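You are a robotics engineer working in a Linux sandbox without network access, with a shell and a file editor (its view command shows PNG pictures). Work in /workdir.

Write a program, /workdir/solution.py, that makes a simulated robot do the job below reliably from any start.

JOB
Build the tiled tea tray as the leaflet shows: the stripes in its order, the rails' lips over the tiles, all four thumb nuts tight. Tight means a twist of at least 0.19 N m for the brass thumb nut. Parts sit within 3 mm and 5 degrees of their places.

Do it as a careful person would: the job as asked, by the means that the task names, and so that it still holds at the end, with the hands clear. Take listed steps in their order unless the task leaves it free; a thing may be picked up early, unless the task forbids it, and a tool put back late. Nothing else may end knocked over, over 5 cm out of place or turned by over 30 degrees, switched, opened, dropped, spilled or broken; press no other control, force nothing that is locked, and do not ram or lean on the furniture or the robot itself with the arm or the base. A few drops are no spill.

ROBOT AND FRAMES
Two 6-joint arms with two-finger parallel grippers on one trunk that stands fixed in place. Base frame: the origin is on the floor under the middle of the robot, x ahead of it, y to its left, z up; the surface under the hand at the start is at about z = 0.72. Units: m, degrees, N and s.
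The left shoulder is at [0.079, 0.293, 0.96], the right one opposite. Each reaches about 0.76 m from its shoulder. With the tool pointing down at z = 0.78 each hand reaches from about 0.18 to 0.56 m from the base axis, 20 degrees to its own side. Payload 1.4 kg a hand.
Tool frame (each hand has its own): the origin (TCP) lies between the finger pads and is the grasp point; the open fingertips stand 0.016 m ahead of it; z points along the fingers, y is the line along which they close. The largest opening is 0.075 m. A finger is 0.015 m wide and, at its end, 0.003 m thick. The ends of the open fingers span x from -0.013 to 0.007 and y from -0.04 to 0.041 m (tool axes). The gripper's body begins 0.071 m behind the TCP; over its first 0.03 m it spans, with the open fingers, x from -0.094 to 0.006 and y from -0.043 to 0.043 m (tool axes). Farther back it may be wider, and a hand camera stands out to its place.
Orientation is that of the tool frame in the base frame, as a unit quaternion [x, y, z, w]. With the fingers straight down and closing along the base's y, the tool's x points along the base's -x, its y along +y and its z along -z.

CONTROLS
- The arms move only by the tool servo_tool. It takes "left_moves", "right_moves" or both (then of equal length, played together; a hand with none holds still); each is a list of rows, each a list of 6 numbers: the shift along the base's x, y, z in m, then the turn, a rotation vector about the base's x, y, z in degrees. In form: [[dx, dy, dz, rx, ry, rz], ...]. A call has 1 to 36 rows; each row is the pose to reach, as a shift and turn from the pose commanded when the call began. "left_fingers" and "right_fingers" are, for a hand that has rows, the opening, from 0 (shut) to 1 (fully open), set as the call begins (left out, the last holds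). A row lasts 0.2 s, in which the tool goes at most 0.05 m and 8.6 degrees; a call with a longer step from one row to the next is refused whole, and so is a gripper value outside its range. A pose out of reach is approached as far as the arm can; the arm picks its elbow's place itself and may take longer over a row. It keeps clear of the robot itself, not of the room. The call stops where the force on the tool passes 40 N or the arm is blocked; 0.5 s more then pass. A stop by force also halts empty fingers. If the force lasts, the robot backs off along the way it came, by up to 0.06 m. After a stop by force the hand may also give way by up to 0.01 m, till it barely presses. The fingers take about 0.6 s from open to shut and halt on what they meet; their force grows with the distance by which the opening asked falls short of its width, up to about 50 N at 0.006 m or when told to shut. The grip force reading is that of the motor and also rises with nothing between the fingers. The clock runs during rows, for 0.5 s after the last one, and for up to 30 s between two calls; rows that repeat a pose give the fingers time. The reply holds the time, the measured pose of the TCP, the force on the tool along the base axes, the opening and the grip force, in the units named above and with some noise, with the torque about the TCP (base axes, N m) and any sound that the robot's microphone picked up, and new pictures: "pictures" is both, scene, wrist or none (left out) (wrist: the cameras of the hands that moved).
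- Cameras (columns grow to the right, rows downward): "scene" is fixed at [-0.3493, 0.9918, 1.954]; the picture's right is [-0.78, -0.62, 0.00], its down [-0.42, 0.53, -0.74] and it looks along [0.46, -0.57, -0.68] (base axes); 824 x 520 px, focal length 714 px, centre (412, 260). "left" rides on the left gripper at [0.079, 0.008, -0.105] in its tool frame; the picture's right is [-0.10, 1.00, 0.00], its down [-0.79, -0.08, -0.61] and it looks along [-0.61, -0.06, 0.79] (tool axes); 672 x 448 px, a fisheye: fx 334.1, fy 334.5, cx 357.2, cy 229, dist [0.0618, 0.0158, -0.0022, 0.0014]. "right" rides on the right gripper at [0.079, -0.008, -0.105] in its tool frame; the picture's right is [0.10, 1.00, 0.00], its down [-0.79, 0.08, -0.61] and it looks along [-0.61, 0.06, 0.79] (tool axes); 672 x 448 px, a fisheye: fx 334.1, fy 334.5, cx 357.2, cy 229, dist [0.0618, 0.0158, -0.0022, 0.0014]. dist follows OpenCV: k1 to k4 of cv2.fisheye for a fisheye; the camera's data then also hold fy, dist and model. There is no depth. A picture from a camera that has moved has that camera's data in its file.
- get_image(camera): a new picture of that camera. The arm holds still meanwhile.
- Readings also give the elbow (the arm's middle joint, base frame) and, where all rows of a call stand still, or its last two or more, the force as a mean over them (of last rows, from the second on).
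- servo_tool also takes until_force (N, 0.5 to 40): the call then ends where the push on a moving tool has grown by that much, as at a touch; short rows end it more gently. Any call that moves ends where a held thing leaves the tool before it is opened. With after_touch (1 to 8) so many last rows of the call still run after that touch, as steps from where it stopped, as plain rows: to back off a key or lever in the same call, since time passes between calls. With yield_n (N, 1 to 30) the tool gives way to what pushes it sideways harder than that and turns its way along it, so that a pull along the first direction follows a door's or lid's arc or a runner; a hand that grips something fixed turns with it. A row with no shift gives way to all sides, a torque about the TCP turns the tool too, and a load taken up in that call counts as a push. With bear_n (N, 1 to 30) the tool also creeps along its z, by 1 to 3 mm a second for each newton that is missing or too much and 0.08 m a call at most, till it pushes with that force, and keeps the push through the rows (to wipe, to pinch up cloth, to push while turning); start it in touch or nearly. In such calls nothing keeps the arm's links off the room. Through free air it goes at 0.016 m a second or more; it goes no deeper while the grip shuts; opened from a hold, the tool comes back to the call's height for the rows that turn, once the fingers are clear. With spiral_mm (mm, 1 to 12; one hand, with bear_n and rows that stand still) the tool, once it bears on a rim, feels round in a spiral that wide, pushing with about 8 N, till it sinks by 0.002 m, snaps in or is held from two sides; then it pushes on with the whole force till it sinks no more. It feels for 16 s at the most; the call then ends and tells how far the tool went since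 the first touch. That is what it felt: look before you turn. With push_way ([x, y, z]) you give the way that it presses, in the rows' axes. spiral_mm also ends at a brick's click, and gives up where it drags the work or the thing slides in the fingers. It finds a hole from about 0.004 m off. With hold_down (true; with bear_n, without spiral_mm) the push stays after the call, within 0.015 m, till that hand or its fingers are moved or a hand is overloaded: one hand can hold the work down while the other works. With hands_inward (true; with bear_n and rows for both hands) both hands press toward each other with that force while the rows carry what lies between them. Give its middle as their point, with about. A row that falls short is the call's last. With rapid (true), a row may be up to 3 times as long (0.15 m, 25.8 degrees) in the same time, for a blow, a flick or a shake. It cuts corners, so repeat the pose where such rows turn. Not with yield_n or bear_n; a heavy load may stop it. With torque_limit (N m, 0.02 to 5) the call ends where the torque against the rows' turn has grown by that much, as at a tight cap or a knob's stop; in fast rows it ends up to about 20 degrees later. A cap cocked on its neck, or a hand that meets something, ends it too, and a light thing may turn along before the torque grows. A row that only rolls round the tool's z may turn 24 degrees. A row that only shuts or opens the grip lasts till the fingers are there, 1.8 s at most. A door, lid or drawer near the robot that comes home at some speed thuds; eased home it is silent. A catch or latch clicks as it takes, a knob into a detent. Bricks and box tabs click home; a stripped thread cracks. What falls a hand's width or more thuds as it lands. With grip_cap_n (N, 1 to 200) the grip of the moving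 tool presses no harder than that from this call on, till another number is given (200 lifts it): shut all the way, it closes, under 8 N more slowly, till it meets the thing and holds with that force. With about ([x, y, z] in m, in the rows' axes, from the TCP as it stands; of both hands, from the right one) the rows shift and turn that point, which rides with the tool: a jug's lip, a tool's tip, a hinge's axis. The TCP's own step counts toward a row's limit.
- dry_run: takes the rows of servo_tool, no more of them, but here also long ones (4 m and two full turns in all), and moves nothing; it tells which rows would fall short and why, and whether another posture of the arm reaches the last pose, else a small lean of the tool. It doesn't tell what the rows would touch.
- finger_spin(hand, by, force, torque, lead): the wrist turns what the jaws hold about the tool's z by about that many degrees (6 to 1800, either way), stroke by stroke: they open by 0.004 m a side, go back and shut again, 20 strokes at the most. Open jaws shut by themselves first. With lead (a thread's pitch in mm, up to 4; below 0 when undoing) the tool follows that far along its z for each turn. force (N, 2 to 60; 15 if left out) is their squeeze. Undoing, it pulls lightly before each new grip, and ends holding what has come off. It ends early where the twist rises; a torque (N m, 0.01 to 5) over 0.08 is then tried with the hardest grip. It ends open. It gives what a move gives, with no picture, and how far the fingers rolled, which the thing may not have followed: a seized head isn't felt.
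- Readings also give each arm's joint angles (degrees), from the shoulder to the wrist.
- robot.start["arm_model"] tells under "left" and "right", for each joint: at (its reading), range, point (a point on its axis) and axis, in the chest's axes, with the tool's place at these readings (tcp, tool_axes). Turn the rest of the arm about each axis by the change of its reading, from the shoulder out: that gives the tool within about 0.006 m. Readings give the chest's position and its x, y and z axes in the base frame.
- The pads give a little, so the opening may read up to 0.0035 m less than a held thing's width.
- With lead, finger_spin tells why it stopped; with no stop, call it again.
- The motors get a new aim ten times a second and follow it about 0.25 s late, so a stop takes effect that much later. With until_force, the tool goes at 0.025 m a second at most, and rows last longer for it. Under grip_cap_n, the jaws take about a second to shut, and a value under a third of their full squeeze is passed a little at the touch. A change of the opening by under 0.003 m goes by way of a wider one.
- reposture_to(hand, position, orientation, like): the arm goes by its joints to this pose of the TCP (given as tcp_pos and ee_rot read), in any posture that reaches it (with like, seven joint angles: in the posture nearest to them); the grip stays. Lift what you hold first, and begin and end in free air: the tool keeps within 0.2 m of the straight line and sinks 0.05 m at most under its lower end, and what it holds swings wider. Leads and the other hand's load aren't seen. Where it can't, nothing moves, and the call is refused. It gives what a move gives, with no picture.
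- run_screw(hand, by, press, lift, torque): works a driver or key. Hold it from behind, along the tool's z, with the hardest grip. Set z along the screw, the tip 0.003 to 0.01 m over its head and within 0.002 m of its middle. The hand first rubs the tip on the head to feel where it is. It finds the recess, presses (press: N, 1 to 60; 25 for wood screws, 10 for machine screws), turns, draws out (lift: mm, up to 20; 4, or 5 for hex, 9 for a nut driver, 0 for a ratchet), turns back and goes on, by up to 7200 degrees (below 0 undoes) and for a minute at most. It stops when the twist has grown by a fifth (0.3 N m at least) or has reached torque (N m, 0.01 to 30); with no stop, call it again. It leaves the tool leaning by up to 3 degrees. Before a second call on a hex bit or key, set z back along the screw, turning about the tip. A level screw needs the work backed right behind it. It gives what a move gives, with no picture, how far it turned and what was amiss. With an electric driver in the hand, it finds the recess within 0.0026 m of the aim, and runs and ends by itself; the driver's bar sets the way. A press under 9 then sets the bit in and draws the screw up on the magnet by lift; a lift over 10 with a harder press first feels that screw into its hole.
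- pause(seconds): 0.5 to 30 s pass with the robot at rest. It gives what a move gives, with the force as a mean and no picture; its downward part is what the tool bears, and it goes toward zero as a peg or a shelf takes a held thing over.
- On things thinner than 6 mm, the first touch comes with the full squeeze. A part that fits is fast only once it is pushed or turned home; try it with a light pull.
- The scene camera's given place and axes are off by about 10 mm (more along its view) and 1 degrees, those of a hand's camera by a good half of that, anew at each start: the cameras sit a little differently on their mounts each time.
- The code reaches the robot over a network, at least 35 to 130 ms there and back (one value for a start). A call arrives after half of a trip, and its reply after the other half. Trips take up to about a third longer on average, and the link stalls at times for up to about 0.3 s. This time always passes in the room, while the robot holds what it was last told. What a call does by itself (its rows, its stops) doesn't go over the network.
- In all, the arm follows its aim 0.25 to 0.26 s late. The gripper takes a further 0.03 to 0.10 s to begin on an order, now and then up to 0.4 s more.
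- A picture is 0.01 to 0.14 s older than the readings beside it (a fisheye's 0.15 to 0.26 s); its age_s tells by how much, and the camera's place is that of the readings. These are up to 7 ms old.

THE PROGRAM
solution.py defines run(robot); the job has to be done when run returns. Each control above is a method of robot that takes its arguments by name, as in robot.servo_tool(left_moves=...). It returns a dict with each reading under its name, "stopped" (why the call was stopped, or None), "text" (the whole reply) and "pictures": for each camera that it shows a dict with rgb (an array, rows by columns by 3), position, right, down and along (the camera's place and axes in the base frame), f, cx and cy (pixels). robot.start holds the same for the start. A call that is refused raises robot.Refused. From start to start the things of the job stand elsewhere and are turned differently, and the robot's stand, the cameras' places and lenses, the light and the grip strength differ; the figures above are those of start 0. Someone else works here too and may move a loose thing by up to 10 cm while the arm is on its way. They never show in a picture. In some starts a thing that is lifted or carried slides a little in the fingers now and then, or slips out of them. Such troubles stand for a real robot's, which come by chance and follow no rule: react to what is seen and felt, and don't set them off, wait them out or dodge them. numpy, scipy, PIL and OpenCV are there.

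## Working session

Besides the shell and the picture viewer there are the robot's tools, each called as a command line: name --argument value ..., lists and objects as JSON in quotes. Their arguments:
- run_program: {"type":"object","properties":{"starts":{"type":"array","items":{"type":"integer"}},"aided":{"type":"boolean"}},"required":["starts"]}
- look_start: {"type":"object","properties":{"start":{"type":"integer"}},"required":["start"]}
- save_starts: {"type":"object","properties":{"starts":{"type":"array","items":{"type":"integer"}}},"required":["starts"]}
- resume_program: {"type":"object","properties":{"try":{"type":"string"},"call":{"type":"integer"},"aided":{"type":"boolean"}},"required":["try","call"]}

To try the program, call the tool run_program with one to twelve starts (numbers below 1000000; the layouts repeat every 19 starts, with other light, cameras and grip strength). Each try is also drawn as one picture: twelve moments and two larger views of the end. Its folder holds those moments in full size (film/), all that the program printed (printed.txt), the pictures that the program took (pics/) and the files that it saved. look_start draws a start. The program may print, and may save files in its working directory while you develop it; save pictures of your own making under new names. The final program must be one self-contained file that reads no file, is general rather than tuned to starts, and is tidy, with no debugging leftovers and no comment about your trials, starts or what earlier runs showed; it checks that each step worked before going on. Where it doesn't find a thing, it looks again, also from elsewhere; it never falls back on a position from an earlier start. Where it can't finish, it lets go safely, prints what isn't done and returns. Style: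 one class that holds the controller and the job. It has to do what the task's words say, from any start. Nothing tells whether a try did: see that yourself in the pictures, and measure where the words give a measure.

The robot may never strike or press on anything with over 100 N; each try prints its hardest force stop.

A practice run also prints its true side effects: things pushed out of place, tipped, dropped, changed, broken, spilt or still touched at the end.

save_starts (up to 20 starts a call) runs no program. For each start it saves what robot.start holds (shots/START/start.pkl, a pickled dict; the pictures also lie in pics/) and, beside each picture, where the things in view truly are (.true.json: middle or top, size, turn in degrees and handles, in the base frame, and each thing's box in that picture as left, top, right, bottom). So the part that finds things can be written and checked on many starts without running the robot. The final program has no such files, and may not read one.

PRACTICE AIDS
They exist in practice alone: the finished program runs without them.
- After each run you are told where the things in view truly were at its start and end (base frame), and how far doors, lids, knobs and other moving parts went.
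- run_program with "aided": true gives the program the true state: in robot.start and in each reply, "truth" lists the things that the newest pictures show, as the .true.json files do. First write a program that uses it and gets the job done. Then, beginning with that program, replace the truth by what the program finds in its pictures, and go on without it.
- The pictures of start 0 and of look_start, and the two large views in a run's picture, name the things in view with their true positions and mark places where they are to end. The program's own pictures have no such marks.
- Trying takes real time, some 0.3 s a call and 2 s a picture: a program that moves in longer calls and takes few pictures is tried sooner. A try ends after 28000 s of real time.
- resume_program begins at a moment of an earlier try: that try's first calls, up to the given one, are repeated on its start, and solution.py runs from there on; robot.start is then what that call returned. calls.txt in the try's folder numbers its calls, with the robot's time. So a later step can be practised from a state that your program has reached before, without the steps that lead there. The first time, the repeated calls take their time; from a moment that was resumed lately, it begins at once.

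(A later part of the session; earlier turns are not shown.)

```bash
cd /workdir; cat src/g_handling.py
```

```text
    # ------------------------------------------------------------ looking

    def others(self, *parts):
        """Everything that the hand could meet, apart from those parts."""
        return without(self.things() + self.mats + self.clutter, *parts, *(arm.held for arm in self.arms.values()))

    def over_board(self, pose, margin=0.0):
        return (np.abs(apply(inverse(self.board.pose), pose[:3, 3])[:2]) < self.board.size[:2] / 2 + margin).all()

    def look(self, arm, reply=None, focus=None, at_board=None, firm=False):
        """Corrects the tool's pose on a picture, and measures the held part and the parts nearby.
        The focus is a part that may lie a few millimetres off; its merit is noted.  A firm look
        keeps close to the last one that wasn't, as it must where the hand's load hides much."""
        reply = reply or self.move(arm, rest=2, picture=True)
        old = self.tool(arm)  #dbg
        arm.fix = arm.sure_fix if firm else np.eye(4)
        view, tool = self.view_of(arm, reply), self.tool(arm)
        if arm.held:
            self.fit_held(arm, view)
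            mask_part(view, arm.held)
        if at_board is None:
            at_board = firm or self.over_board(focus.pose if focus else tool, 0.01)
        pivot = np.r_[tool[:2, 3], TABLE + 0.02]
        around = [thing for thing in without(self.things(), arm.held)
                  if norm(thing.pose[:3, 3] - pivot) < 0.2 + thing.size[0] / 2 + (thing is self.board)]
        near = [thing for thing in around if self.over_board(thing.pose) == at_board]
        anchors = [thing for thing in near if thing.play < 0.5 or not at_board]
        freedom = freedom_of(1, 1, 0.4, 0.12, 0.12, 0.15) if firm else freedom_of(2, 2, 1.2, 0.3, 0.3, 0.4)
        camera = movable(view, freedom, pivot)
        share = register(view, anchors, around, freedom, pivot, 8 if firm else 12)
        if at_board and not firm and share is not None:
            self.follow_board(view, camera[3], share, anchors, around, pivot)
        if focus:
            focus.merit = fit_loose([view], focus, self.others(focus), without(around, focus), 2.0, 12)
            settle_part(focus, self.others(focus))
        unsure = [part for part in near if part.play > 0]
        free = [movable(part, part_freedom(part)) for part in unsure]
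        polish([view], near, [camera, *free], without(around, *near), (2.0, 1.3, 1.0))
        for part, _, _, before in free:
            if part is not focus and (part.play < 0.5 or clearness([view], part, without(around, part)) < 0.5):
                part.pose = before
        arm.fix = view.pose @ inverse(true_tool(arm.foot, arm.errors, arm.read) @ arm.mount)
        arm.sure_fix = arm.sure_fix if firm else arm.fix
        if arm.held:
            arm.held.pose = self.tool(arm) @ arm.grip
        dbg_look(self, arm, view, old, focus, around, share, firm)  #dbg
        return view

    def follow_board(self, view, expected, share, anchors, around, pivot):
        """A view that is farther from its expected pose than the arm errs means that the board has slid."""
        if share < 0.45:
            wide = Record(**dict(vars(view), pose=expected))
            better = register(wide, anchors, around, freedom_of(6, 6, 1.2, 0.3, 0.3, 2), pivot, 30) or 0.0
            dbg('wide register', share, better)  #dbg
            if better > max(share + 0.12, 0.45):
                view.pose, share = wide.pose, better
        if share < 0.3:
            self.lost = self.board
            raise RuntimeError('the board is not where it was')
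        step = difference(expected, view.pose, pivot) * (1, 1, 0, 0, 0, 1)
        if share > 0.5 and (norm(step[:2]) > 0.004 or abs(step[5]) > DEG):
            dbg('board slid', mmdeg(step))  #dbg
            slide = nudged(np.eye(4), 0.8 * step, pivot)
            view.pose = slide @ view.pose
            self.shift_board(slide)

    def shift_board(self, motion):
        """Notes that the board has moved, with all that lies on it."""
        for thing in [thing for thing in self.things() if self.over_board(thing.pose)]:
            thing.pose = motion @ thing.pose

    def fit_held(self, arm, view):
        """Measures how the held part sits in the fingers: as it was gripped, or else as it has slid."""
        part, tool = arm.held, self.tool(arm)
        pivot, turns, tries = apply(tool, (0, 0, TIP - 0.003)), part.kind != 'nut', []
        for grip, slide, swing, reach in ((arm.first_grip, 1.2, 1.0, 9), (arm.grip, 5.0, 5.0, 24)):
            part.pose = tool @ grip
            shift_to_edges([view], part, [], freedom_of(slide, 0.3, 0.4 * slide, 0, swing, 0.4 * turns, axes=part.pose), reach, pivot)
            freedom = freedom_of(1.2, 0.3, 0.5, 0.2, 0.8, 0.4 * turns, axes=part.pose)
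            polish([view], [part], [movable(part, freedom, pivot)])
            tries.append((clearness([view], part, []) - 0.08 * len(tries), part.pose))
            if tries[0][0] > 0.65:
                break
        part.merit, part.pose = max(tries, key=lambda attempt: attempt[0])
        arm.grip = inverse(tool) @ part.pose

    # ------------------------------------------------------------ planning

    def strain(self, arm, part, pose, grips, opening=None, turns=None):
        """What each grip costs the arm on the part at that pose (infinite where it can't be had), and
        the best turn of the part for it.  With an opening, the hand must also stay clear of things."""
        turns = symmetries(part) if turns is None else turns
        tools = pose @ turns[:, None] @ grips
        room = np.minimum(self.room(arm, tools), self.room(arm, raised(tools, HOVER)) + 3 * DEG)
        joints = joints_for(arm.foot, arm.errors, tools)[0]
        costs = np.where(room > 1.5 * DEG, np.maximum(1 - room / (12 * DEG), 0) * 2 + (joints[..., 5] / 2) ** 2, np.inf)
        if opening is not None:
            open_to = np.isfinite(costs)
            costs[open_to] += np.where(hand_clear(tools[open_to], opening, self.others(part)), 0, np.inf)
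        return costs.min(0), turns[costs.argmin(0)]

    def carries(self, arm, part, start, goal, grips, careful=True):
        """The cheapest way for the arm to take the part from one pose to another, or None."""
        opening = grip_width(part) + 2 * PLAY if careful else None
        costs, turns = self.strain(arm, part, start, grips.poses, opening)
        good = np.flatnonzero(np.isfinite(costs))
        if not len(good):
            return None
        more, last = self.strain(arm, part, goal, grips.poses[good], opening and opening - PLAY)
        total = grips.costs[good] + costs[good] + more
        best = total.argmin()
        if np.isinf(total[best]):
            return None
        return Record(arm=arm, cost=total[best], turn=turns[good[best]], grip=grips.poses[good[best]], last=last[best])

    def cheapest(self, part, start, goal, grips, careful=True):
        plans = [self.carries(arm, part, start, goal, grips, careful) for arm in self.workers]
        return min(filter(None, plans), key=lambda plan: plan.cost, default=None)

    def staging_spots(self, part):
        """Level poses on the board where the part may be put down for a new grip."""
        things, spots = self.others(part), []
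        yaws = (0,) if part.kind == 'nut' else np.arange(0, 2 * np.pi / len(symmetries(part)), 15 * DEG)
        for u, v, yaw in itertools.product(np.arange(-0.1, 0.11, 0.025), (-0.035, 0, 0.035), yaws):
            spot = level_spot(part, *apply(self.board.pose, (u, v, 0))[:2], yaw_of(self.board.pose) + yaw, things)
            if spot is not None and spot[2, 3] < TABLE + FLOOR + TILE_HEIGHT + 0.002:
                spots.append(spot)
        return spots

    def plan_carry(self, part, goal):
        """The next carry on the part's way to the goal: there at once, or to a spot for a new grip."""
        grips = grips_on(part)
        square = Record(poses=grips.poses[grips.square], costs=grips.costs[grips.square])
        direct = self.cheapest(part, part.pose, goal, square)
        if direct:
            direct.spot = None
            if direct.cost < 4.5:
                return direct
        opening = grip_width(part) + 2 * PLAY
        costs = np.min([self.strain(arm, part, part.pose, grips.poses, opening)[0] for arm in self.workers], 0) + grips.costs
        order = np.argsort(costs)[:min(np.isfinite(costs).sum(), 80)]
        if not len(order):
            return None
        first, routes = Record(poses=grips.poses[order], costs=grips.costs[order]), []
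        for spot in self.staging_spots(part):
            legs = [self.cheapest(part, part.pose, spot, first, False), self.cheapest(part, spot, goal, square, False)]
            if all(legs):
                routes.append((legs[0].cost + legs[1].cost + 6 * norm((spot - self.board.pose)[:2, 3]), spot))
        for cost, spot in sorted(routes, key=lambda route: route[0])[:20]:
            if direct and direct.cost < cost + 2.5:
                break
            plan = self.cheapest(part, part.pose, spot, first)
            if plan and self.cheapest(part, spot, goal, square):
                plan.spot = spot
                return plan
        return direct

    # ------------------------------------------------------------ picking and putting

    def hover(self, part, plan):
        """Brings the open hand over the part and measures it.  Tells whether the plan still holds."""
        before, goal = part.pose, raised(part.pose @ plan.turn @ plan.grip, HOVER)
        self.look(plan.arm, self.travel(plan.arm, goal, gap=grip_width(part) + 2 * PLAY, rest=3, picture=True), part)
        if part.merit < 0.35:
            self.lost = part
            raise RuntimeError(f'the {part.kind} is not where it was')
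        step = difference(part.pose, before)
        return norm(step[:3]) < 0.007 and norm(step[3:]) < 8 * DEG

    def pick(self, part, plan):
        """Grips the part below the hand as planned, and lifts it clear."""
        arm, width, grasp = plan.arm, grip_width(part), part.pose @ plan.turn @ plan.grip
        self.move(arm, raised(grasp, 0.012), grasp, pace=0.4, rest=2)
        for _ in range(3):
            step = difference(grasp, self.tool(arm))
            if norm(step[:2]) < 0.0015 and abs(step[2]) < 0.0006:
                break
            self.correct(arm, grasp)
        self.move(arm, gap=0, rest=3)
        dbg('gripped', name_of(part), 'gap', arm.gap / MM, 'of', width / MM)  #dbg
        if not width - 0.004 < arm.gap < width + 0.012:
            self.lost = part
            raise RuntimeError(f'the fingers missed the {part.kind}')
        planned = inverse(plan.turn @ plan.grip)
        arm.first_grip = nudged(planned, difference(inverse(self.tool(arm)) @ part.pose, planned) * (1, 0, 1, 0, 1, 0))
        arm.held, arm.grip, part.place, part.play = part, arm.first_grip, None, 1.5
        self.move(arm, raised(self.tool(arm), 0.015), pace=0.25)

    def offer(self, arm, place, height=0.0):
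        """The tool's pose that holds the part so high over a place on the board."""
        return raised(self.board.pose @ place @ inverse(arm.grip), height)

    def miss(self, part, place, height=0.0):
        """How far a part is from so high over its place: shifts and turns along its own axes."""
        return difference(inverse(raised(self.board.pose @ place, height)) @ part.pose, np.eye(4))

    def bring(self, arm, place, height):
        """Carries the held part to so high over the place, and looks."""
        self.look(arm, self.travel(arm, self.offer(arm, place, height), rest=3, picture=True), at_board=True)
        if arm.held.merit < 0.25:
            raise RuntimeError(f'the {arm.held.kind} sits askew in the fingers')

    def hold_at(self, arm, place, height, pace=0.3):
        """Takes the held part a short way, to so high over the place, and looks."""
        self.look(arm, self.move(arm, self.offer(arm, place, height), pace=pace, rest=3, picture=True), firm=True)

    def line_up(self, arm, place, height, tolerance):
        """Brings the held part from nearly to just so high over the place."""
        lever = arm.held.size[0] / 2 * (arm.held.kind != 'nut')
        for index in range(6):
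            off = np.abs(self.miss(arm.held, place, height))
            dbg('line_up', mmdeg(self.miss(arm.held, place, height)))  #dbg
            if max(off[0], off[1] + 0.7 * lever * off[5], (off[2] + 0.5 * lever * off[4]) / 2) < tolerance * (1 + index / 7):
                return
            self.look(arm, self.correct(arm, self.offer(arm, place, height), picture=True), firm=True)

    def release(self, arm, place, play=PLAY, rise=HOVER):
        """Lets go over the place, lifts the hand and measures where the part has come to lie."""
        part, arm.held = arm.held, None
        self.move(arm, gap=grip_width(part) + 2 * play, rest=2)
        part.pose = flat_pose(*part.pose[:2, 3], TABLE + place[2, 3], yaw_of(part.pose))
        reply = self.move(arm, raised(self.tool(arm), rise), pace=0.5, rest=3, picture=True)
        self.look(arm, reply, part, at_board=True)

    def stage(self, arm, place):
        """Lays the held part down on the board."""
        self.look(arm, self.travel(arm, self.offer(arm, place, 0.018), rest=3, picture=True), at_board=True)
        self.move(arm, self.offer(arm, place, 0.0005), pace=0.2, rest=2)
        self.release(arm, place)

    def fetch(self, part, place, height=0.0):
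        """Gets the part into a hand that can hold it so high over its place on the board.
        Returns that arm and the place, turned as the part will lie."""
        for _ in range(8):
            plan = self.plan_carry(part, raised(self.board.pose @ place, height))
            if plan is None:
                self.rake(part, place)
                continue
            dbg_plan(part, plan)  #dbg
            if self.hover(part, plan):
                turn = plan.last @ inverse(plan.turn)
                self.pick(part, plan)
                if plan.spot is None:
                    return plan.arm, place @ turn
                self.stage(plan.arm, inverse(self.board.pose) @ plan.spot @ turn)
        raise RuntimeError(f'no grip on the {part.kind} serves')

    # ------------------------------------------------------------ pushing

    def rake(self, part, place):
        raise RuntimeError(f'the {part.kind} is out of reach')

    def plan_push(self, part, point, way, distance, tip_height):
        """The cheapest arm and tool pose with which to push the part from that point, or None."""
        poses, costs = push_poses(part, point, way, tip_height)
        path = [rigid(way * along + UP * up) for along, up in ((-PLAY, 0), (distance, 0), (distance / 2, 0), (-PLAY, 0.016))]
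        plans = []
        for arm in self.workers:
            room = np.min([self.room(arm, shift @ poses) for shift in path], 0)
            total = np.where(room > DEG, costs + 2 * np.maximum(1 - room / (12 * DEG), 0), np.inf)
            good = np.argsort(total)[:min(40, np.isfinite(total).sum())]
            for shift in path[:3]:
                good = good[hand_clear(shift @ poses[good], 0.0, self.others(part))]
            plans += [Record(arm=arm, pose=poses[index], cost=total[index]) for index in good[:1]]
        return min(plans, key=lambda plan: plan.cost, default=None)

    def push(self, part, point, way, distance, tip_height):
        """Pushes a part with the shut fingers; the point is on its upper edge."""
        plan = self.plan_push(part, point, way, distance, tip_height)
        if plan is None:
            raise RuntimeError(f'the fingers can not get at the {part.kind}')
        arm, touch = plan.arm, inverse(part.pose) @ plan.pose
        dbg('PUSH', name_of(part), arm.side, point * 1000, way, distance / MM, 'cost', plan.cost)  #dbg

        def at(along, up=0.0):
            return rigid(way * along + UP * up) @ part.pose @ touch

        self.look(arm, self.travel(arm, at(-PLAY, 0.016), gap=0, rest=3, picture=True), part)
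        self.move(arm, at(-PLAY), pace=0.25, rest=2)
        self.correct(arm, at(-PLAY))
        self.move(arm, at(distance), pace=0.15, rest=2)
        self.correct(arm, at(distance))
        self.move(arm, at(distance - 0.004), at(distance - 0.006, 0.016), pace=0.3)
        return arm
```

```bash
cd /workdir; cat src/h_job.py
```

```text
    # ------------------------------------------------------------ finding lost things

    def nearest_arm(self, pose):
        return min(self.workers, key=lambda arm: self.distance(arm, pose))

    def views_of(self, place, distance, yaws=(-30, 30), at_board=None):
        """Looks at a place from different sides."""
        arm, views = self.nearest_arm(rigid(place)), []
        for yaw in yaws:
            goal = self.viewpoint(arm, place, yaw * DEG, 12 * DEG, distance)
            if goal is not None:
                reply = self.travel(arm, goal, gap=0, rest=3, picture=True)
                views.append(self.look(arm, reply, at_board=at_board))
        return views

    def search(self, name, near=None):
        """Looks for a missing part: where it was last, then all over the table."""
        way = -1 if name[0] == 'tile' else 1
        places = [] if near is None else [np.r_[near[:2], TABLE]]
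        places += list(apply(self.board.pose, [(side * u, v, 0) for side in (way, -way) for u, v in (
            (0.33, -0.08), (0.1, 0.2), (0.3, 0.2), (0.44, 0.04), (0.28, 0.06), (0.08, -0.07))]))
        for place in places:
            views = self.views_of(place, 0.24, at_board=self.over_board(rigid(place), 0.03))
            if views:
                plan = plan_view(views, rigid(place), (0.24, 0.24))
                self.parts += find_parts(views, plan, self.missing(), self.things(), self.mats)
            dbg('scan', place * 1000, 'missing', self.missing())  #dbg
            dbg_save(self, 'scan', views, place)  #dbg
            if name not in self.missing():
                return
        raise RuntimeError(f'a {name[0]} is not to be found')

    def find_board_again(self):
        """Finds the board, with all that lies on it, after it has been moved."""
        arm = self.nearest_arm(self.board.pose)
        views = [self.develop(shot) for shot in self.photograph(arm, [((0, 0), yaw, 10, 0.33) for yaw in (-35, 35)], None)]
        load = [thing for thing in self.things() if thing is not arm.held and self.over_board(thing.pose)]
        motion = find_moved(views, self.board, load)
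        dbg('board again', motion is not None and mmdeg(difference(motion @ self.board.pose, self.board.pose)))  #dbg
        if motion is None:
            raise RuntimeError('the board is not to be found')
        self.shift_board(motion)

    def put_aside(self, arm):
        """Lays the held part on the board, where the arm gets at most easily."""
        part = arm.held
        spots = [spot @ turn for spot in self.staging_spots(part) for turn in symmetries(part)]
        tools = np.array(spots).reshape(-1, 4, 4) @ inverse(arm.grip)
        room = self.room(arm, tools)
        best = np.argsort(-room)[:min(60, (room > 0).sum())]
        best = best[hand_clear(tools[best], grip_width(part) + 2 * PLAY, self.others())]
        if not len(best):
            raise RuntimeError(f'there is no room to put the {part.kind} down')
        self.stage(arm, inverse(self.board.pose) @ spots[best[0]])

    def withdraw(self, arm):
        """Lifts the hand clear, with its load if it still has one."""
        if arm.held and arm.gap < grip_width(arm.held) - 0.006:
            self.lost, arm.held = arm.held, None
        if not arm.parked:
            self.move(arm, gap=0 if arm.held else arm.gap + 0.008, rest=3, grip_cap_n=200, may_stop=True)
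            self.move(arm, self.lifted(arm, self.tool(arm), self.safe_height(arm)), pace=0.3)

    def recover(self):
        """After a mishap: lifts and empties the hands, and finds again what fell or was not in its place."""
        for arm in self.workers:
            self.withdraw(arm)
        lost, self.lost = self.lost, None
        if lost is self.board:
            self.find_board_again()
        for arm in self.workers:
            if arm.held:
                self.put_aside(arm)
        if lost and lost is not self.board:
            self.parts = without(self.parts, lost)
            self.search((lost.kind, lost.colour), lost.pose[:3, 3])

    # ------------------------------------------------------------ the tiles

    def fitted(self, kind):
        return [part for part in self.parts if part.kind == kind and part.place is not None]

    def part_at(self, kind, place):
        """The part that has been fitted at the place, or None."""
        return next((part for part in self.fitted(kind) if norm((part.place - place)[:3, 3]) < MM), None)

    def choose(self, kind, colour=None):
        """The loose part of that kind that lies highest, or else nearest to an arm."""
        while True:
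            parts = [part for part in self.parts if (part.kind, part.colour) == (kind, colour) and part.place is None]
            if parts:
                return min(parts, key=lambda part: self.distance(self.nearest_arm(part.pose), part.pose)
                           - (part.pose[2, 3] > TABLE + FLOOR - MM))
            self.search((kind, colour))

    def inspect(self, parts, spots):
        """Measures parts from two sides of each spot on the board, their heights and tilts too."""
        views = sum((self.views_of(apply(self.board.pose, spot), 0.2, (-35, 35), True) for spot in spots), [])
        near = [thing for thing in self.things() if self.over_board(thing.pose)]
        for part in parts:
            part.merit = fit_seated(views, part, without(near, part))
        free = [movable(view, freedom_of(1, 1, 1, 0.3, 0.3, 0.3), self.board.pose[:3, 3]) for view in views]
        free += [movable(part, seated_freedom(part)) for part in parts]
        polish(views, near, free, widths=(2, 1.3, 1))
        for part in parts:
            part.merit = clearness(views, part, without(near, part))
            dbg('INSPECT', name_of(part), part.merit, mmdeg(self.miss(part, part.place)))  #dbg
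        dbg_save(self, 'inspect', views)  #dbg

    def lay_tile(self, index):
        """Lets the tile down beside its neighbour with its far end in the pocket, slides it to its
        place and drops the near end, since no finger fits between two tiles."""
        tile = self.part_at('tile', stripe_place(index))
        if tile is None:
            tile = self.choose('tile', STRIPES[index])
            arm, place = self.fetch(tile, stripe_place(index), GRIP_DEPTH['tile'] + 0.002)
            far = -np.sign(arm.grip[0, 0])
            crowding = [apply(inverse(self.board.pose) @ other.pose, footprint(other))[:, 0].max()
                        - (place[0, 3] - tile.size[1] / 2) for other in self.fitted('tile')]
            aside = rigid((0.002 + max([0.0] + crowding), 0, 0)) @ place @ rigid((-0.0025 * far, 0, 0))
            self.bring(arm, aside, 0.02)
            tips = apply(inverse(arm.grip), hand_points(arm.gap)[0])
            x, _, z = tips[tips[:, 2].argmin()]
            slope = (TILE_HEIGHT - z + 0.0005) / (TILE_LENGTH / 2 - far * x)
            dip = nudged(np.eye(4), np.array([0.0005 * far, 0, 0.0012, 0, far * slope, 0]), np.array([far * TILE_LENGTH / 2, 0, 0]))
            self.look(arm, self.move(arm, self.offer(arm, aside @ dip), pace=0.3, rest=3, picture=True), at_board=True)
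            self.line_up(arm, place @ dip, 0.0, 0.7 * MM)
            tile.place = place
            self.release(arm, place, 0.003)
            dbg('TILE', index, 'depth', (TILE_HEIGHT - z) / MM, 'merit', tile.merit, mmdeg(self.miss(tile, place)))  #dbg
            tile.play = 0.8
            if tile.merit > 0.62 and np.abs(self.miss(tile, place)[:2]).max() < 0.0016 and tile.pose[2, 2] > 1 - 1e-9:
                return
        self.seat_tiles([tile], [tile.place[:3, 3]])

    def seat_tiles(self, tiles, spots):
        """Sees that the tiles lie flat in the pocket, and pushes down those that ride on an edge."""
        for _ in range(4):
            self.inspect(tiles, spots)
            for tile in tiles:
                if tile.merit < 0.4 or np.abs(self.miss(tile, tile.place)[:2]).max() > 0.012:
                    self.lost = tile
                    raise RuntimeError('a tile is not in its place')
            riding = [tile for tile in tiles if highest_side(tile)[2] > TABLE + FLOOR + 0.0018]
            for tile in without(tiles, *riding):
                tile.pose = flat_pose(*tile.pose[:2, 3], TABLE + FLOOR, yaw_of(tile.pose))
            if not riding:
                return
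            for tile in riding:
                foot = highest_side(tile)
                way = unit((tile.pose[:3, 3] - foot) * (1, 1, 0))
                below = ground_height(foot - np.outer((0.002, 0.005, 0.008), way), self.others(tile)).max()
                self.push(tile, foot + TILE_HEIGHT * tile.pose[:3, 2], way, 0.003, below + 0.0025)
                tile.pose = rigid(0.0015 * way) @ flat_pose(*tile.pose[:2, 3], TABLE + FLOOR, yaw_of(tile.pose))
        raise RuntimeError('a tile does not lie flat')

    def check_tiles(self):
        tiles = self.fitted('tile')
        self.seat_tiles(tiles, [(-0.07, 0, FLOOR), (0.07, 0, FLOOR)])
        for tile in tiles:
            tile.play = 0.15

    # ------------------------------------------------------------ the rails, bars and nuts

    def hole_heights(self, part, place):
        """How high the part's holes are over their seats."""
        holes = np.outer(HOLES[part.kind], (1, 0, 0))
        return (apply(part.pose, holes) - apply(self.board.pose @ place, holes))[:, 2]

    def find_studs(self, arm, place, top, depth):
        """Lets the held part down where its holes most likely meet the studs, till all go over them.
        Each miss tells more of where they are.  The studs' tips are top over the seat."""
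        part, errors = arm.held, possible_errors(inverse(arm.grip))
        odds = np.ones(len(errors))
        for _ in range(10):
            options = errors[:300]
            along, across, turn = -options[(chances(part, errors - options[:, None], 0.5 * MM).prod(-1) @ odds).argmax()]
            aim = place @ flat_pose(along, across, 0, turn)
            self.hold_at(arm, aim, top + 0.004)
            self.line_up(arm, aim, top + 0.004, 0.7 * MM)
            self.hold_at(arm, aim, top - depth, 0.07)
            over = self.hole_heights(part, place) < top - 0.4 * depth
            dbg('PECK', part.kind, 'aim', np.r_[along / MM, across / MM, turn / DEG], 'at', mmdeg(self.miss(part, place, top)),  #dbg
                'ends', (self.hole_heights(part, place) - top) / MM, over)  #dbg
            if over.all():
                return aim
            likely = chances(part, errors + self.miss(part, place)[[0, 1, 5]], 0.4 * MM)
            odds *= (0.1 + np.where(over, likely, 1 - likely)).prod(-1)
        raise RuntimeError(f'the {part.kind} does not go over its studs')

    def thread(self, kind, place):
        """Lowers a rail or a bar over its two studs."""
        part = self.part_at(kind, place)
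        if part is None:
            part = self.choose(kind)
            arm, place = self.fetch(part, place)
            top = STUD_TOP - place[2, 3]
            self.bring(arm, rigid(-0.025 * unit(place[:3, 3] * (1, 1, 0))) @ place, top + 0.012)
            aim = self.find_studs(arm, place, top, 0.009)
            for height in (top / 2 - 0.002, 0.004):
                self.hold_at(arm, aim, height, 0.1)
                dbg('THREAD down', mmdeg(self.miss(part, place, height)))  #dbg
                if self.hole_heights(part, place).max() > height + 0.006:
                    raise RuntimeError(f'the {kind} sticks on its studs')
            part.place = place
            self.release(arm, place, rise=0.04)
            dbg('THREAD end', part.merit, mmdeg(self.miss(part, place)))  #dbg
        self.inspect([part], apply(part.place, np.outer(HOLES[kind], (0.85, 0, 0))))
        off = self.miss(part, part.place)
        if part.merit < 0.35 or norm(off[:2]) > 0.003 or self.hole_heights(part, part.place).max() > 0.003:
            self.lost = part if part.merit < 0.35 else None
            part.place = None
            raise RuntimeError(f'the {kind} is not seated')
        part.pose, part.play = flat_pose(*part.pose[:2, 3], TABLE + place[2, 3], yaw_of(part.pose)), 0.3

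    def set_nut(self, place):
        """Puts a nut on its stud.  A touch beside the hole first tells just how high the stud's tip is."""
        nut, top = self.choose('nut'), STUD_TOP - place[2, 3]
        arm, place = self.fetch(nut, place, top)
        self.bring(arm, place, top + 0.018)
        beside = place @ rigid(0.0052 * unit(arm.grip[1, :3] * (1, 1, 0)))
        self.hold_at(arm, beside, top + 0.004)
        self.hold_at(arm, beside, top - 0.0045, 0.07)
        felt = self.hole_heights(nut, place)[0]
        dbg('NUT reference', (felt - top) / MM, mmdeg(self.miss(nut, beside, top)))  #dbg
        self.move(arm, self.offer(arm, beside, top + 0.004), pace=0.2)
        self.find_studs(arm, place, np.clip(felt, top - 0.0025, top + 0.0025), 0.008)
        arm.held, nut.place, nut.play = None, place, 0.6
        nut.pose = raised(self.board.pose @ place, self.hole_heights(nut, place)[0] + top - felt)
        self.move(arm, gap=grip_width(nut) + 2 * PLAY, rest=2)

    def plan_stroke(self, nut):
        """The arm, and its grips in the order of the turn, for the longest stroke round the nut."""
        plans = []
        for arm, tilt in itertools.product(self.workers, (15, 8, 22, 0, 30)):
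            outward = nut.pose[:2, 3] - arm.foot[:2, 3]
            yaws = np.arctan2(outward[1], outward[0]) - yaw_of(nut.pose) + np.linspace(80, -80, 17) * DEG
            grips = np.array([nut_grip(yaw, tilt * DEG) for yaw in yaws])
            tools = self.board.pose @ nut.place @ grips
            good = self.room(arm, tools) > 5 * DEG
            good[good] = hand_clear(tools[good], grip_width(nut) + 0.009, self.others(nut))
            plans.append(Record(arm=arm, grips=grips[longest_run(good)], tilt=tilt))
        plan = max(plans, key=lambda plan: len(plan.grips) - abs(plan.tilt - 14) / 8 + 2 * (not plan.arm.parked))
        if len(plan.grips) < 3:
            raise RuntimeError('the nut is out of reach')
        dbg('STROKE', plan.arm.side, plan.tilt, len(plan.grips))  #dbg
        return plan.arm, plan.grips

    def swing(self, arm, nut, goal, gap, **options):
        """Sets the fingers, then takes the hand quickly round the nut to that grip."""
        turn = wrap(yaw_of(nut.pose @ goal) - yaw_of(self.tool(arm)))
        count = int(abs(turn) / (20 * DEG)) + 1
        commands = [self.reading_for(arm, nut.pose @ about(2, turn * (index / count - 1)) @ goal) for index in range(count + 1)]
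        return self.servo(arm, [arm.command] * 2 + commands + commands[-1:], gap, rapid=True, **options)

    def gauge_nut(self, arm, nut, reply):
        """How high the nut on its stud still is over its seat."""
        view = self.look(arm, reply, at_board=True)
        height = self.hole_heights(nut, nut.place)[0]
        nut.merit = clearness([view], nut, [])
        dbg('NUT', nut.merit, mmdeg(self.miss(nut, nut.place))[:3])  #dbg
        nut.pose = raised(self.board.pose @ nut.place, max(height, 0))
        return height

    def run_down(self, arm, nut, grips):
        """Spins the nut with a light grip till it stops on its seat."""
        heights = []
        for _ in range(MOST_STROKES):
            reply = self.swing(arm, nut, grips[0], grip_width(nut) + 0.008, picture=True)
            heights.append(self.gauge_nut(arm, nut, reply))
            goal = raised(grips[-1], -0.0015 * (len(heights) < 4))
            reply = self.swing(arm, nut, goal, 0.018, grip_cap_n=12, torque_limit=0.1, may_stop=True)
            if heights[-1] < 0.0015 and (reply['stopped'] or len(heights) > 6 and np.mean(heights[-6:]) < 0.0005):
                return
        raise RuntimeError('a nut does not run down its stud')

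    def twist_tight(self, arm, nut, grips, torque):
        """Turns the seated nut slowly with a firm grip, till it takes the torque."""
        wide, start = grip_width(nut) + 0.008, grips[max(len(grips) // 2 - 2, 0)]
        span = min(40, 10 * (len(grips) - 1))
        for _ in range(12):
            self.move(arm, gap=wide, rest=2)
            self.gauge_nut(arm, nut, self.move(arm, nut.pose @ start, rest=3, picture=True))
            self.move(arm, nut.pose @ start, rest=2)
            self.move(arm, gap=0, grip_cap_n=30, rest=3)
            commands = [self.reading_for(arm, nut.pose @ about(2, -angle * DEG) @ start) for angle in np.arange(1, span, 1.2)]
            reply = self.servo(arm, commands, torque_limit=torque, may_stop=True)
            dbg('TWIST', torque, reply['stopped'])  #dbg
            if reply['stopped']:
                self.move(arm, gap=wide, grip_cap_n=200, rest=3)
                return
        raise RuntimeError('a nut does not get tight')

    def screw(self, place):
        """Sets a nut on its stud and turns it tight."""
        if self.part_at('nut', place) is None:
            self.set_nut(place)
        nut = self.part_at('nut', place)
        arm, grips = self.plan_stroke(nut)
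        middle = grips[len(grips) // 2]
        reply = self.travel(arm, raised(nut.pose @ middle, 0.016), gap=grip_width(nut) + 2 * PLAY, rest=3, picture=True)
        self.gauge_nut(arm, nut, reply)
        if nut.merit < 0.3:
            self.lost = nut
            raise RuntimeError('a nut has left its stud')
        self.move(arm, nut.pose @ middle, pace=0.3)
        self.run_down(arm, nut, grips)
        self.twist_tight(arm, nut, grips, 0.24)
        dbg_nut(self, arm, nut, grips)  #dbg
        self.gauge_nut(arm, nut, self.move(arm, raised(self.tool(arm), HOVER), pace=0.4, rest=3, picture=True))
        nut.play = 0.3

    # ------------------------------------------------------------ the job

    def steps(self):
        """The leaflet's steps: what each one is, and the method and arguments that do it."""
        steps = [(f'tile {index + 1}', self.lay_tile, index) for index in range(len(STRIPES))]
        steps += [('the check of the tiles', self.check_tiles)]
        steps += [(f'the {name} rail', self.thread, 'rail', flat_pose(0, v * STUD_V, FRAME_TOP, np.pi * (v > 0)))
                  for name, v in (('front', -1), ('back', 1))]
        steps += [(f'the {name} bar', self.thread, 'bar', flat_pose(u * STUD_U, 0, FRAME_TOP + RAIL_HEIGHT, np.pi / 2))
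                  for name, u in (('left', -1), ('right', 1))]
        seats = [flat_pose(u, v, FRAME_TOP + RAIL_HEIGHT + BAR_HEIGHT, 0) for u, v in STUDS]
        return steps + [(f'nut {index + 1}', self.screw, seat) for index, seat in enumerate(seats)]

    def persist(self, step, *arguments):
        """Does a step, and again after each mishap, up to a limit."""
        for attempt in range(ATTEMPTS):
            try:
                if attempt:
                    self.recover()
                return step(*arguments)
            except (RuntimeError, self.robot.Refused) as error:
                dbg('TROUBLE', error)  #dbg
                trouble = error
        raise RuntimeError(trouble)

    def build(self):
        self.survey()
        self.carry_on(range(21))

    def carry_on(self, indices):
        for index in indices:
            name, *step = self.steps()[index]
            dbg('STEP', index, name)  #dbg
            dbg_save(self, 'step%d' % index)  #dbg
            self.persist(*step)
        for arm in self.workers:
            self.park(arm)
```

```bash
cd /workdir; cat src/z_dev.py w/mock.py w/lib.py build.py; cat w/s5.py
```

```text
# ---- development harness
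import pickle as _pk, time as _tm, os as _os, traceback as _tb
np.set_printoptions(suppress=True, precision=1, linewidth=200)
_S = Record(calls=0, t=0.0, log=None, live=False, truth=None, wall=_tm.time())
RESUME = None
MAIN = None


def _fmt(a):
    if isinstance(a, (float, np.floating)): return '%.2f' % a
    if isinstance(a, np.ndarray) and a.dtype.kind == 'f': return '[' + ' '.join('%.1f' % v for v in a.ravel()) + ']'
    return str(a)


def dbg(*a):
    line = '%4d %6.1f ' % (_S.calls, _S.t) + ' '.join(_fmt(x) for x in a)
    if _S.live: _S.log.write(line + '\n'); _S.log.flush()
    elif _S.log: print(line)


def mmdeg(step): return np.asarray(step) / np.repeat([MM, DEG], 3)
def name_of(p): return p.kind + '-' + p.colour if getattr(p, 'colour', None) else p.kind
def where(p): return np.r_[p[:3, 3] * 1000, yaw_of(p) / DEG]


def dbg_servo(self, arm, reply):
    dbg('   .', arm.side[0], where(arm.read @ DOWN), 'lag', mmdeg(difference(arm.read, arm.command)), 'F', arm.force, 'Mz %.2f' % reply[arm.side + '_moment'][2], 'G %.0f' % reply[arm.side + '_finger_force'], 'gap %.1f' % (arm.gap * 1000),
        reply['stopped'] or '', 'OOR' if 'out of reach' in reply['text'] else '', 'PIC' if reply.get('pictures') else '',
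        [l for l in reply['text'].split('\n') if 'sound' in l.lower() or 'hear' in l.lower()] or '')


def dbg_plan(part, plan):
    g = plan.grip @ DOWN
    dbg('PLAN', name_of(part), where(part.pose), plan.arm.side, 'cost', plan.cost, 'off', plan.grip[0, 3] / MM, 'rot', cv2.Rodrigues(g[:3, :3])[0].ravel() / DEG,
        'spot', None if plan.spot is None else where(plan.spot))


def dbg_nut(self, arm, nut, grips): pass


def dbg_look(self, arm, view, old, focus, near, share, firm):
    tool = self.tool(arm); raw = true_tool(arm.foot, arm.errors, arm.read)
    msg = ['firm' if firm else 'look', mmdeg(difference(tool, old)), 'fix', mmdeg(difference(tool, raw)), 'share', share]
    if focus: msg += ['focus', focus.merit, where(focus.pose), 'tilt', np.arccos(min(focus.pose[2, 2], 1)) / DEG]
    if arm.held:
        g = inverse(arm.grip)
        msg += ['held', arm.held.merit, g[:3, 3] / MM, cv2.Rodrigues((g @ about(2, np.pi * (g[0, 0] > 0)) @ DOWN)[:3, :3])[0].ravel() / DEG]
    dbg(*msg)
    if _S.live:
        with open('looks.pkl', 'ab') as f:
            _pk.dump((_S.calls, arm.side, view.pose, arm.wood, tool, arm.gap, [(t.kind, t.colour, t.pose) for t in self.things()]), f)


def dbg_fit(m): dbg('fit rms', len(m), np.sqrt((mmdeg(m) ** 2).mean(0)) * 10, '(x0.1)')


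def dbg_save(self, name, *extra):
    if _S.live:
        _os.makedirs('st', exist_ok=True)
        state = {k: v for k, v in vars(self).items() if k != 'robot'}
        _pk.dump((_S.calls, state, extra), open('st/%04d_%s.pkl' % (_S.calls, name), 'wb'))


class _Spy:
    def __init__(self, robot):
        self.r, self.start, self.Refused = robot, robot.start, robot.Refused
        self.f = open('replies.pkl', 'wb')
        self.keep('start', {}, robot.start)

    def keep(self, name, k, r):
        slim = dict(r)
        slim['pictures'] = {c: dict(p, rgb=cv2.imencode('.png', np.asarray(p['rgb']), [cv2.IMWRITE_PNG_COMPRESSION, 1])[1]) for c, p in (r.get('pictures') or {}).items()}
        _pk.dump((_S.calls, name, k, slim), self.f); self.f.flush()
        _S.t = r.get('t', _S.t)
        if r.get('truth'): _S.truth = r['truth']

    def __getattr__(self, name):
        def call(**k):
            r = getattr(self.r, name)(**k)
            _S.calls += 1
            self.keep(name, k, r)
            return r
        return call


def run(robot):
    _S.live, _S.log, _S.wall = True, open('log.txt', 'w'), _tm.time()
    cv2.setNumThreads(1)
    if RESUME:
        _S.calls, state, _ = _pk.load(open(RESUME, 'rb'))
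        b = TrayBuilder.__new__(TrayBuilder)
        vars(b).update(state)
        b.robot = _Spy(robot)
    else:
        b = TrayBuilder(_Spy(robot))
    try:
        (MAIN or TrayBuilder.build)(b)
    except Exception:
        dbg(_tb.format_exc()); print(_tb.format_exc()[-600:])
    dbg_save(b, 'end')
    print('calls', _S.calls, 't', _S.t, 'wall', round(_tm.time() - _S.wall), 'cpu', round(_tm.process_time()))
"kinematic stand-in: checks control flow and planning only.  python w/mock.py world.pkl [first step]"
from lib import *
import lib
G=vars(lib)
class Mock:
    class Refused(Exception): pass
    def __init__(s,b): s.b=b; s.cmd={k:a.command for k,a in b.arms.items()}; s.gap={k:a.gap for k,a in b.arms.items()}; s.t=0; s.n=0; s.pics=0
    def reply(s,text='',pic=None):
        r=dict(stopped=None,text=text,t=s.t,pictures={})
        for k,P in s.cmd.items():
            v=cv2.Rodrigues(P[:3,:3])[0].ravel(); a=norm(v)
            r[k+'_tcp_pos']=P[:3,3]; r[k+'_ee_rot']=np.r_[unit(v)*np.sin(a/2),np.cos(a/2)]; r[k+'_finger_gap']=s.gap[k]; r[k+'_force']=[0,0,0]; r[k+'_moment']=[0,0,0]; r[k+'_finger_force']=0
            if pic: r['pictures'][k]=dict(rgb=np.full((448,672,3),128,np.uint8),f=334.,fy=334.,cx=336,cy=224,dist=[.06,.015,0,0])
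        s.n+=1; s.pics+=bool(pic); S.calls=s.n; S.t=s.t
        return r
    def servo_tool(s,**k):
        for side in SIDES:
            rows=k.get(side+'_moves')
            if rows is None: continue
            assert 0<len(rows)<=36
            P0=prev=s.cmd[side]
            for row in rows:
                P=nudged(P0,np.array(row)*np.repeat([1,DEG],3)); d=difference(P,prev); prev=P
                if norm(d[:3])>.05 or norm(d[3:])>8.6*DEG: raise s.Refused('step %s'%mmdeg(d))
                arm=s.b.arms[side]
                if joint_room(backward(inverse(arm.foot)@P))<-8.1*DEG: print('OOR row')
            s.cmd[side]=P; s.t+=.2*len(rows)+.6
            if side+'_fingers' in k:
                g=k[side+'_fingers']*.075; tool=true_tool(arm.foot,arm.errors,P); tip=apply(arm.fix@tool,(0,0,TIP-.002))
                for p in s.b.parts:
                    q=apply(inverse(p.pose),tip)
                    if abs(q[0])<p.size[0]/2 and abs(q[1])<.006 and 0<q[2]<p.size[2] and s.gap[side]>grip_width(p)-.002: g=max(g,grip_width(p)-.0007)
                s.gap[side]=g
        return s.reply(pic=k.get('pictures'))
    def finger_spin(s,**k): return s.reply('the twist rose')
def fit_loose(views,part,*a,**k): return .8
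def polish(views,parts,free,*a,**k): return np.eye(sum(f.shape[1] for _,f,_ in free))
G.update(clearness=lambda *a:.8,fit_loose=fit_loose,polish=polish,shift_to_edges=lambda *a,**k:None,measure=lambda *a:None,dbg_look=lambda *a:None,dbg_servo=lambda *a:None,mask_hand=lambda *a:None,mask_part=lambda *a:None)
def world(path):
    st=pickle.load(open(path,'rb')); st=st[1] if isinstance(st,tuple) else st
    b=TrayBuilder.__new__(TrayBuilder); vars(b).update(st); b.lost=None
    for i,p in enumerate(b.parts):
        b.parts[i]=make_part(p.kind,p.colour,p.pose); b.parts[i].fitted=p.fitted
    b.board=make_part('board',pose=b.board.pose); b.robot=Mock(b); return b
if __name__=='__main__':
    S.log=True
    b=world(sys.argv[1]); t=time.time()
    try: b.carry_on(eval(sys.argv[2]) if len(sys.argv)>2 else range(21))
    finally: print('calls',b.robot.n,'pics',b.robot.pics,'sim',b.robot.t,'cpu',time.time()-t)
import sys,glob,pickle,json,time,os
sys.path.insert(0,'/workdir/w')
_src=''.join(open(_f).read() for _f in sorted(glob.glob('/workdir/src/[a-z]_*.py'))); open('/tmp/all%d.py'%os.getuid(),'w').write(_src)
exec(compile(_src,'/tmp/all%d.py'%os.getuid(),'exec'))
from mont import mont
from geo import load, truth
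np.set_printoptions(suppress=True,precision=2,linewidth=190)
def show_rgb(view,gain=150):
    return (255*np.clip(balanced(view,view.image)[...,::-1]*np.array([.72,1,1.18])*gain/255,0,1)**.75).astype(np.uint8)
def draw(view,parts,scale=1,others=(),gain=150,mask=True):
    im=show_rgb(view,gain)
    if mask:
        cs,_=cv2.findContours(view.clear,cv2.RETR_LIST,cv2.CHAIN_APPROX_NONE); cv2.drawContours(im,cs,-1,(255,120,0),1)
    im=cv2.resize(im,None,fx=scale,fy=scale,interpolation=cv2.INTER_CUBIC)
    for p in parts:
        e=measure(view,p,[q for q in (*parts,*others) if q is not p],3)
        if e is None: continue
        w,_=agreement(e,1.3)
        for u,k in zip(project(view,e.points),w):
            cv2.circle(im,tuple(np.round(((u+.5)*scale-.5)*16).astype(int).tolist()),int(14+5*scale),(0,255,0) if k>.35 else (0,0,255),-1,cv2.LINE_AA,4)
    return im
def plan_rgb(plan,gain=150):
    c=plan.colour; g=c[...,0]; b=(c[...,2]+g)  # log channels
    M=np.array([[0, 1, 0], [1, -1.7, 0.7], [0, -1, 1]])
    rgb=np.exp(c@np.linalg.inv(M).T)*plan.seen[...,None]
    return np.ascontiguousarray((255*np.clip(rgb[...,::-1]*np.array([.72,1,1.18])*gain/255,0,1)**.75).astype(np.uint8).transpose(1,0,2)[::-1])
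def tpose(t):
    "true pose of a truth entry as a part"
    n=t['name']; c=t['centre']; a=t['yaw']*DEG; z=t['foot_top_z'][0]
    if 'board' in n: return make_part('board',pose=flat_pose(c[0],c[1],z,a))
    if 'tile' in n: return make_part('tile',n.split()[1],flat_pose(c[0],c[1],c[2]-.005,a+np.pi/2))
    if 'rail' in n: return make_part('rail',pose=flat_pose(c[0],c[1],z,a)@rigid((0,-.0025,0)))
    if 'bar' in n: return make_part('bar',pose=flat_pose(c[0],c[1],z,a+np.pi/2))
def rundir(r): return r if '/' in r else '/workdir/runs/'+r
def replies(r,want=None):
    "call number -> (name, args, reply); pictures decoded only for the wanted calls"
    out={}; f=open(rundir(r)+'/replies.pkl','rb')
    while True:
        try: n,name,k,rep=pickle.load(f)
        except (EOFError,pickle.UnpicklingError): break
        if want is not None and n not in want: rep['pictures']={}
        for p in rep['pictures'].values(): p['rgb']=cv2.imdecode(p['rgb'],1)
        out[n]=(name,k,rep)
    return out
def state(path):
    n,st,extra=pickle.load(open(path,'rb'))
    b=TrayBuilder.__new__(TrayBuilder); vars(b).update(st); _S.calls=n
    return b,extra
def states(r,name): return sorted(glob.glob(rundir(r)+'/st/*_%s.pkl'%name))
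S=_S
import sys,glob,re
final='--final' in sys.argv
s=''.join(open(f).read() for f in sorted(glob.glob('/workdir/src/[a-y]_*.py')))
if final:
    s=''.join(l for l in s.splitlines(True) if not l.rstrip().endswith('#dbg'))
    assert 'dbg' not in s
else:
    s+=open('/workdir/src/z_dev.py').read()
    for a in sys.argv[1:]:
        if a.endswith('.py'): s+='\n'+open(a).read()
        else: s+='\n'+a+'\n'
compile(s,'solution.py','exec')
open('/workdir/solution.py','w').write(s); print(len(s.splitlines()),'lines')
from lib import *
ims=[]; out={}
for a in sys.argv[1:]:
    s=int(a.split('start')[-1]) if 'start' in a else int(a)
    b,(sight,shots)=state(states(a if 'start' in a else '005_start%d'%s,'shots')[0])
    for arm in b.arms.values(): arm.errors=np.r_[arm.errors,0,0][:22]
    b.board=make_part("board",pose=b.board.pose); b.clutter=[]
    for sh in shots: sh.weight=None
    S.log=len(sys.argv)==2
    t0=time.time(); o=b.board.pose@rigid((0,.11,0))
    views,plan=b.take_stock(sight,shots); parts=b.parts; out[s]=b
    T=[tpose(t) for t in truth(s%19)]; tb=[t for t in T if t.kind=='board'][0]
    M=b.board.pose@inverse(tb.pose); back=o@rigid((0,-.11,0))@inverse(b.board.pose)
    print('==',s,len(parts),b.missing(),'time %.1f'%(time.time()-t0),mmdeg(difference(tb.pose,b.board.pose)))
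    im=cv2.resize(plan_rgb(plan),None,fx=1.4,fy=1.4)
    inv=inverse(o)@back
    def px(P): q=apply(inv,P); return np.c_[(q[:,0]+.64)/.002+.5,(.31-q[:,1])/.002-.5]*1.4
    for p in parts:
        t=min(T,key=lambda t:norm((M@t.pose)[:3,3]-p.pose[:3,3])); d=mmdeg(difference(M@t.pose,p.pose))
        ok=name_of(t)==name_of(p) and norm(d[:2])<5
        if not ok and p.kind not in('nut','bar') or p.merit<.55 or p.pose[2,2]<.999 or ok and abs(d[2])>1: print('  ',name_of(p),'%.2f'%p.merit,d[:3] if ok else where(p.pose),'tilt %.1f'%(np.arccos(p.pose[2,2])/DEG))
        cv2.polylines(im,[px(apply(p.pose,np.c_[rectangle(*p.size[:2]/2),np.zeros(4)])).round().astype(np.int32)],True,(0,255,0) if ok else (255,0,255),1)
    for m in b.mats+b.clutter:
      for lo,hi in m.boxes: cv2.polylines(im,[px(apply(m.pose,np.array([(lo[0],lo[1],0),(hi[0],lo[1],0),(hi[0],hi[1],0),(lo[0],hi[1],0)]))).round().astype(np.int32)],True,(255,255,0),1)
    ims.append(im)
    pickle.dump(vars(b),open('w/world%d.pkl'%(s%19),'wb'))
cv2.imwrite(os.environ.get('OUT','w/a.png'),mont(ims,2))
```

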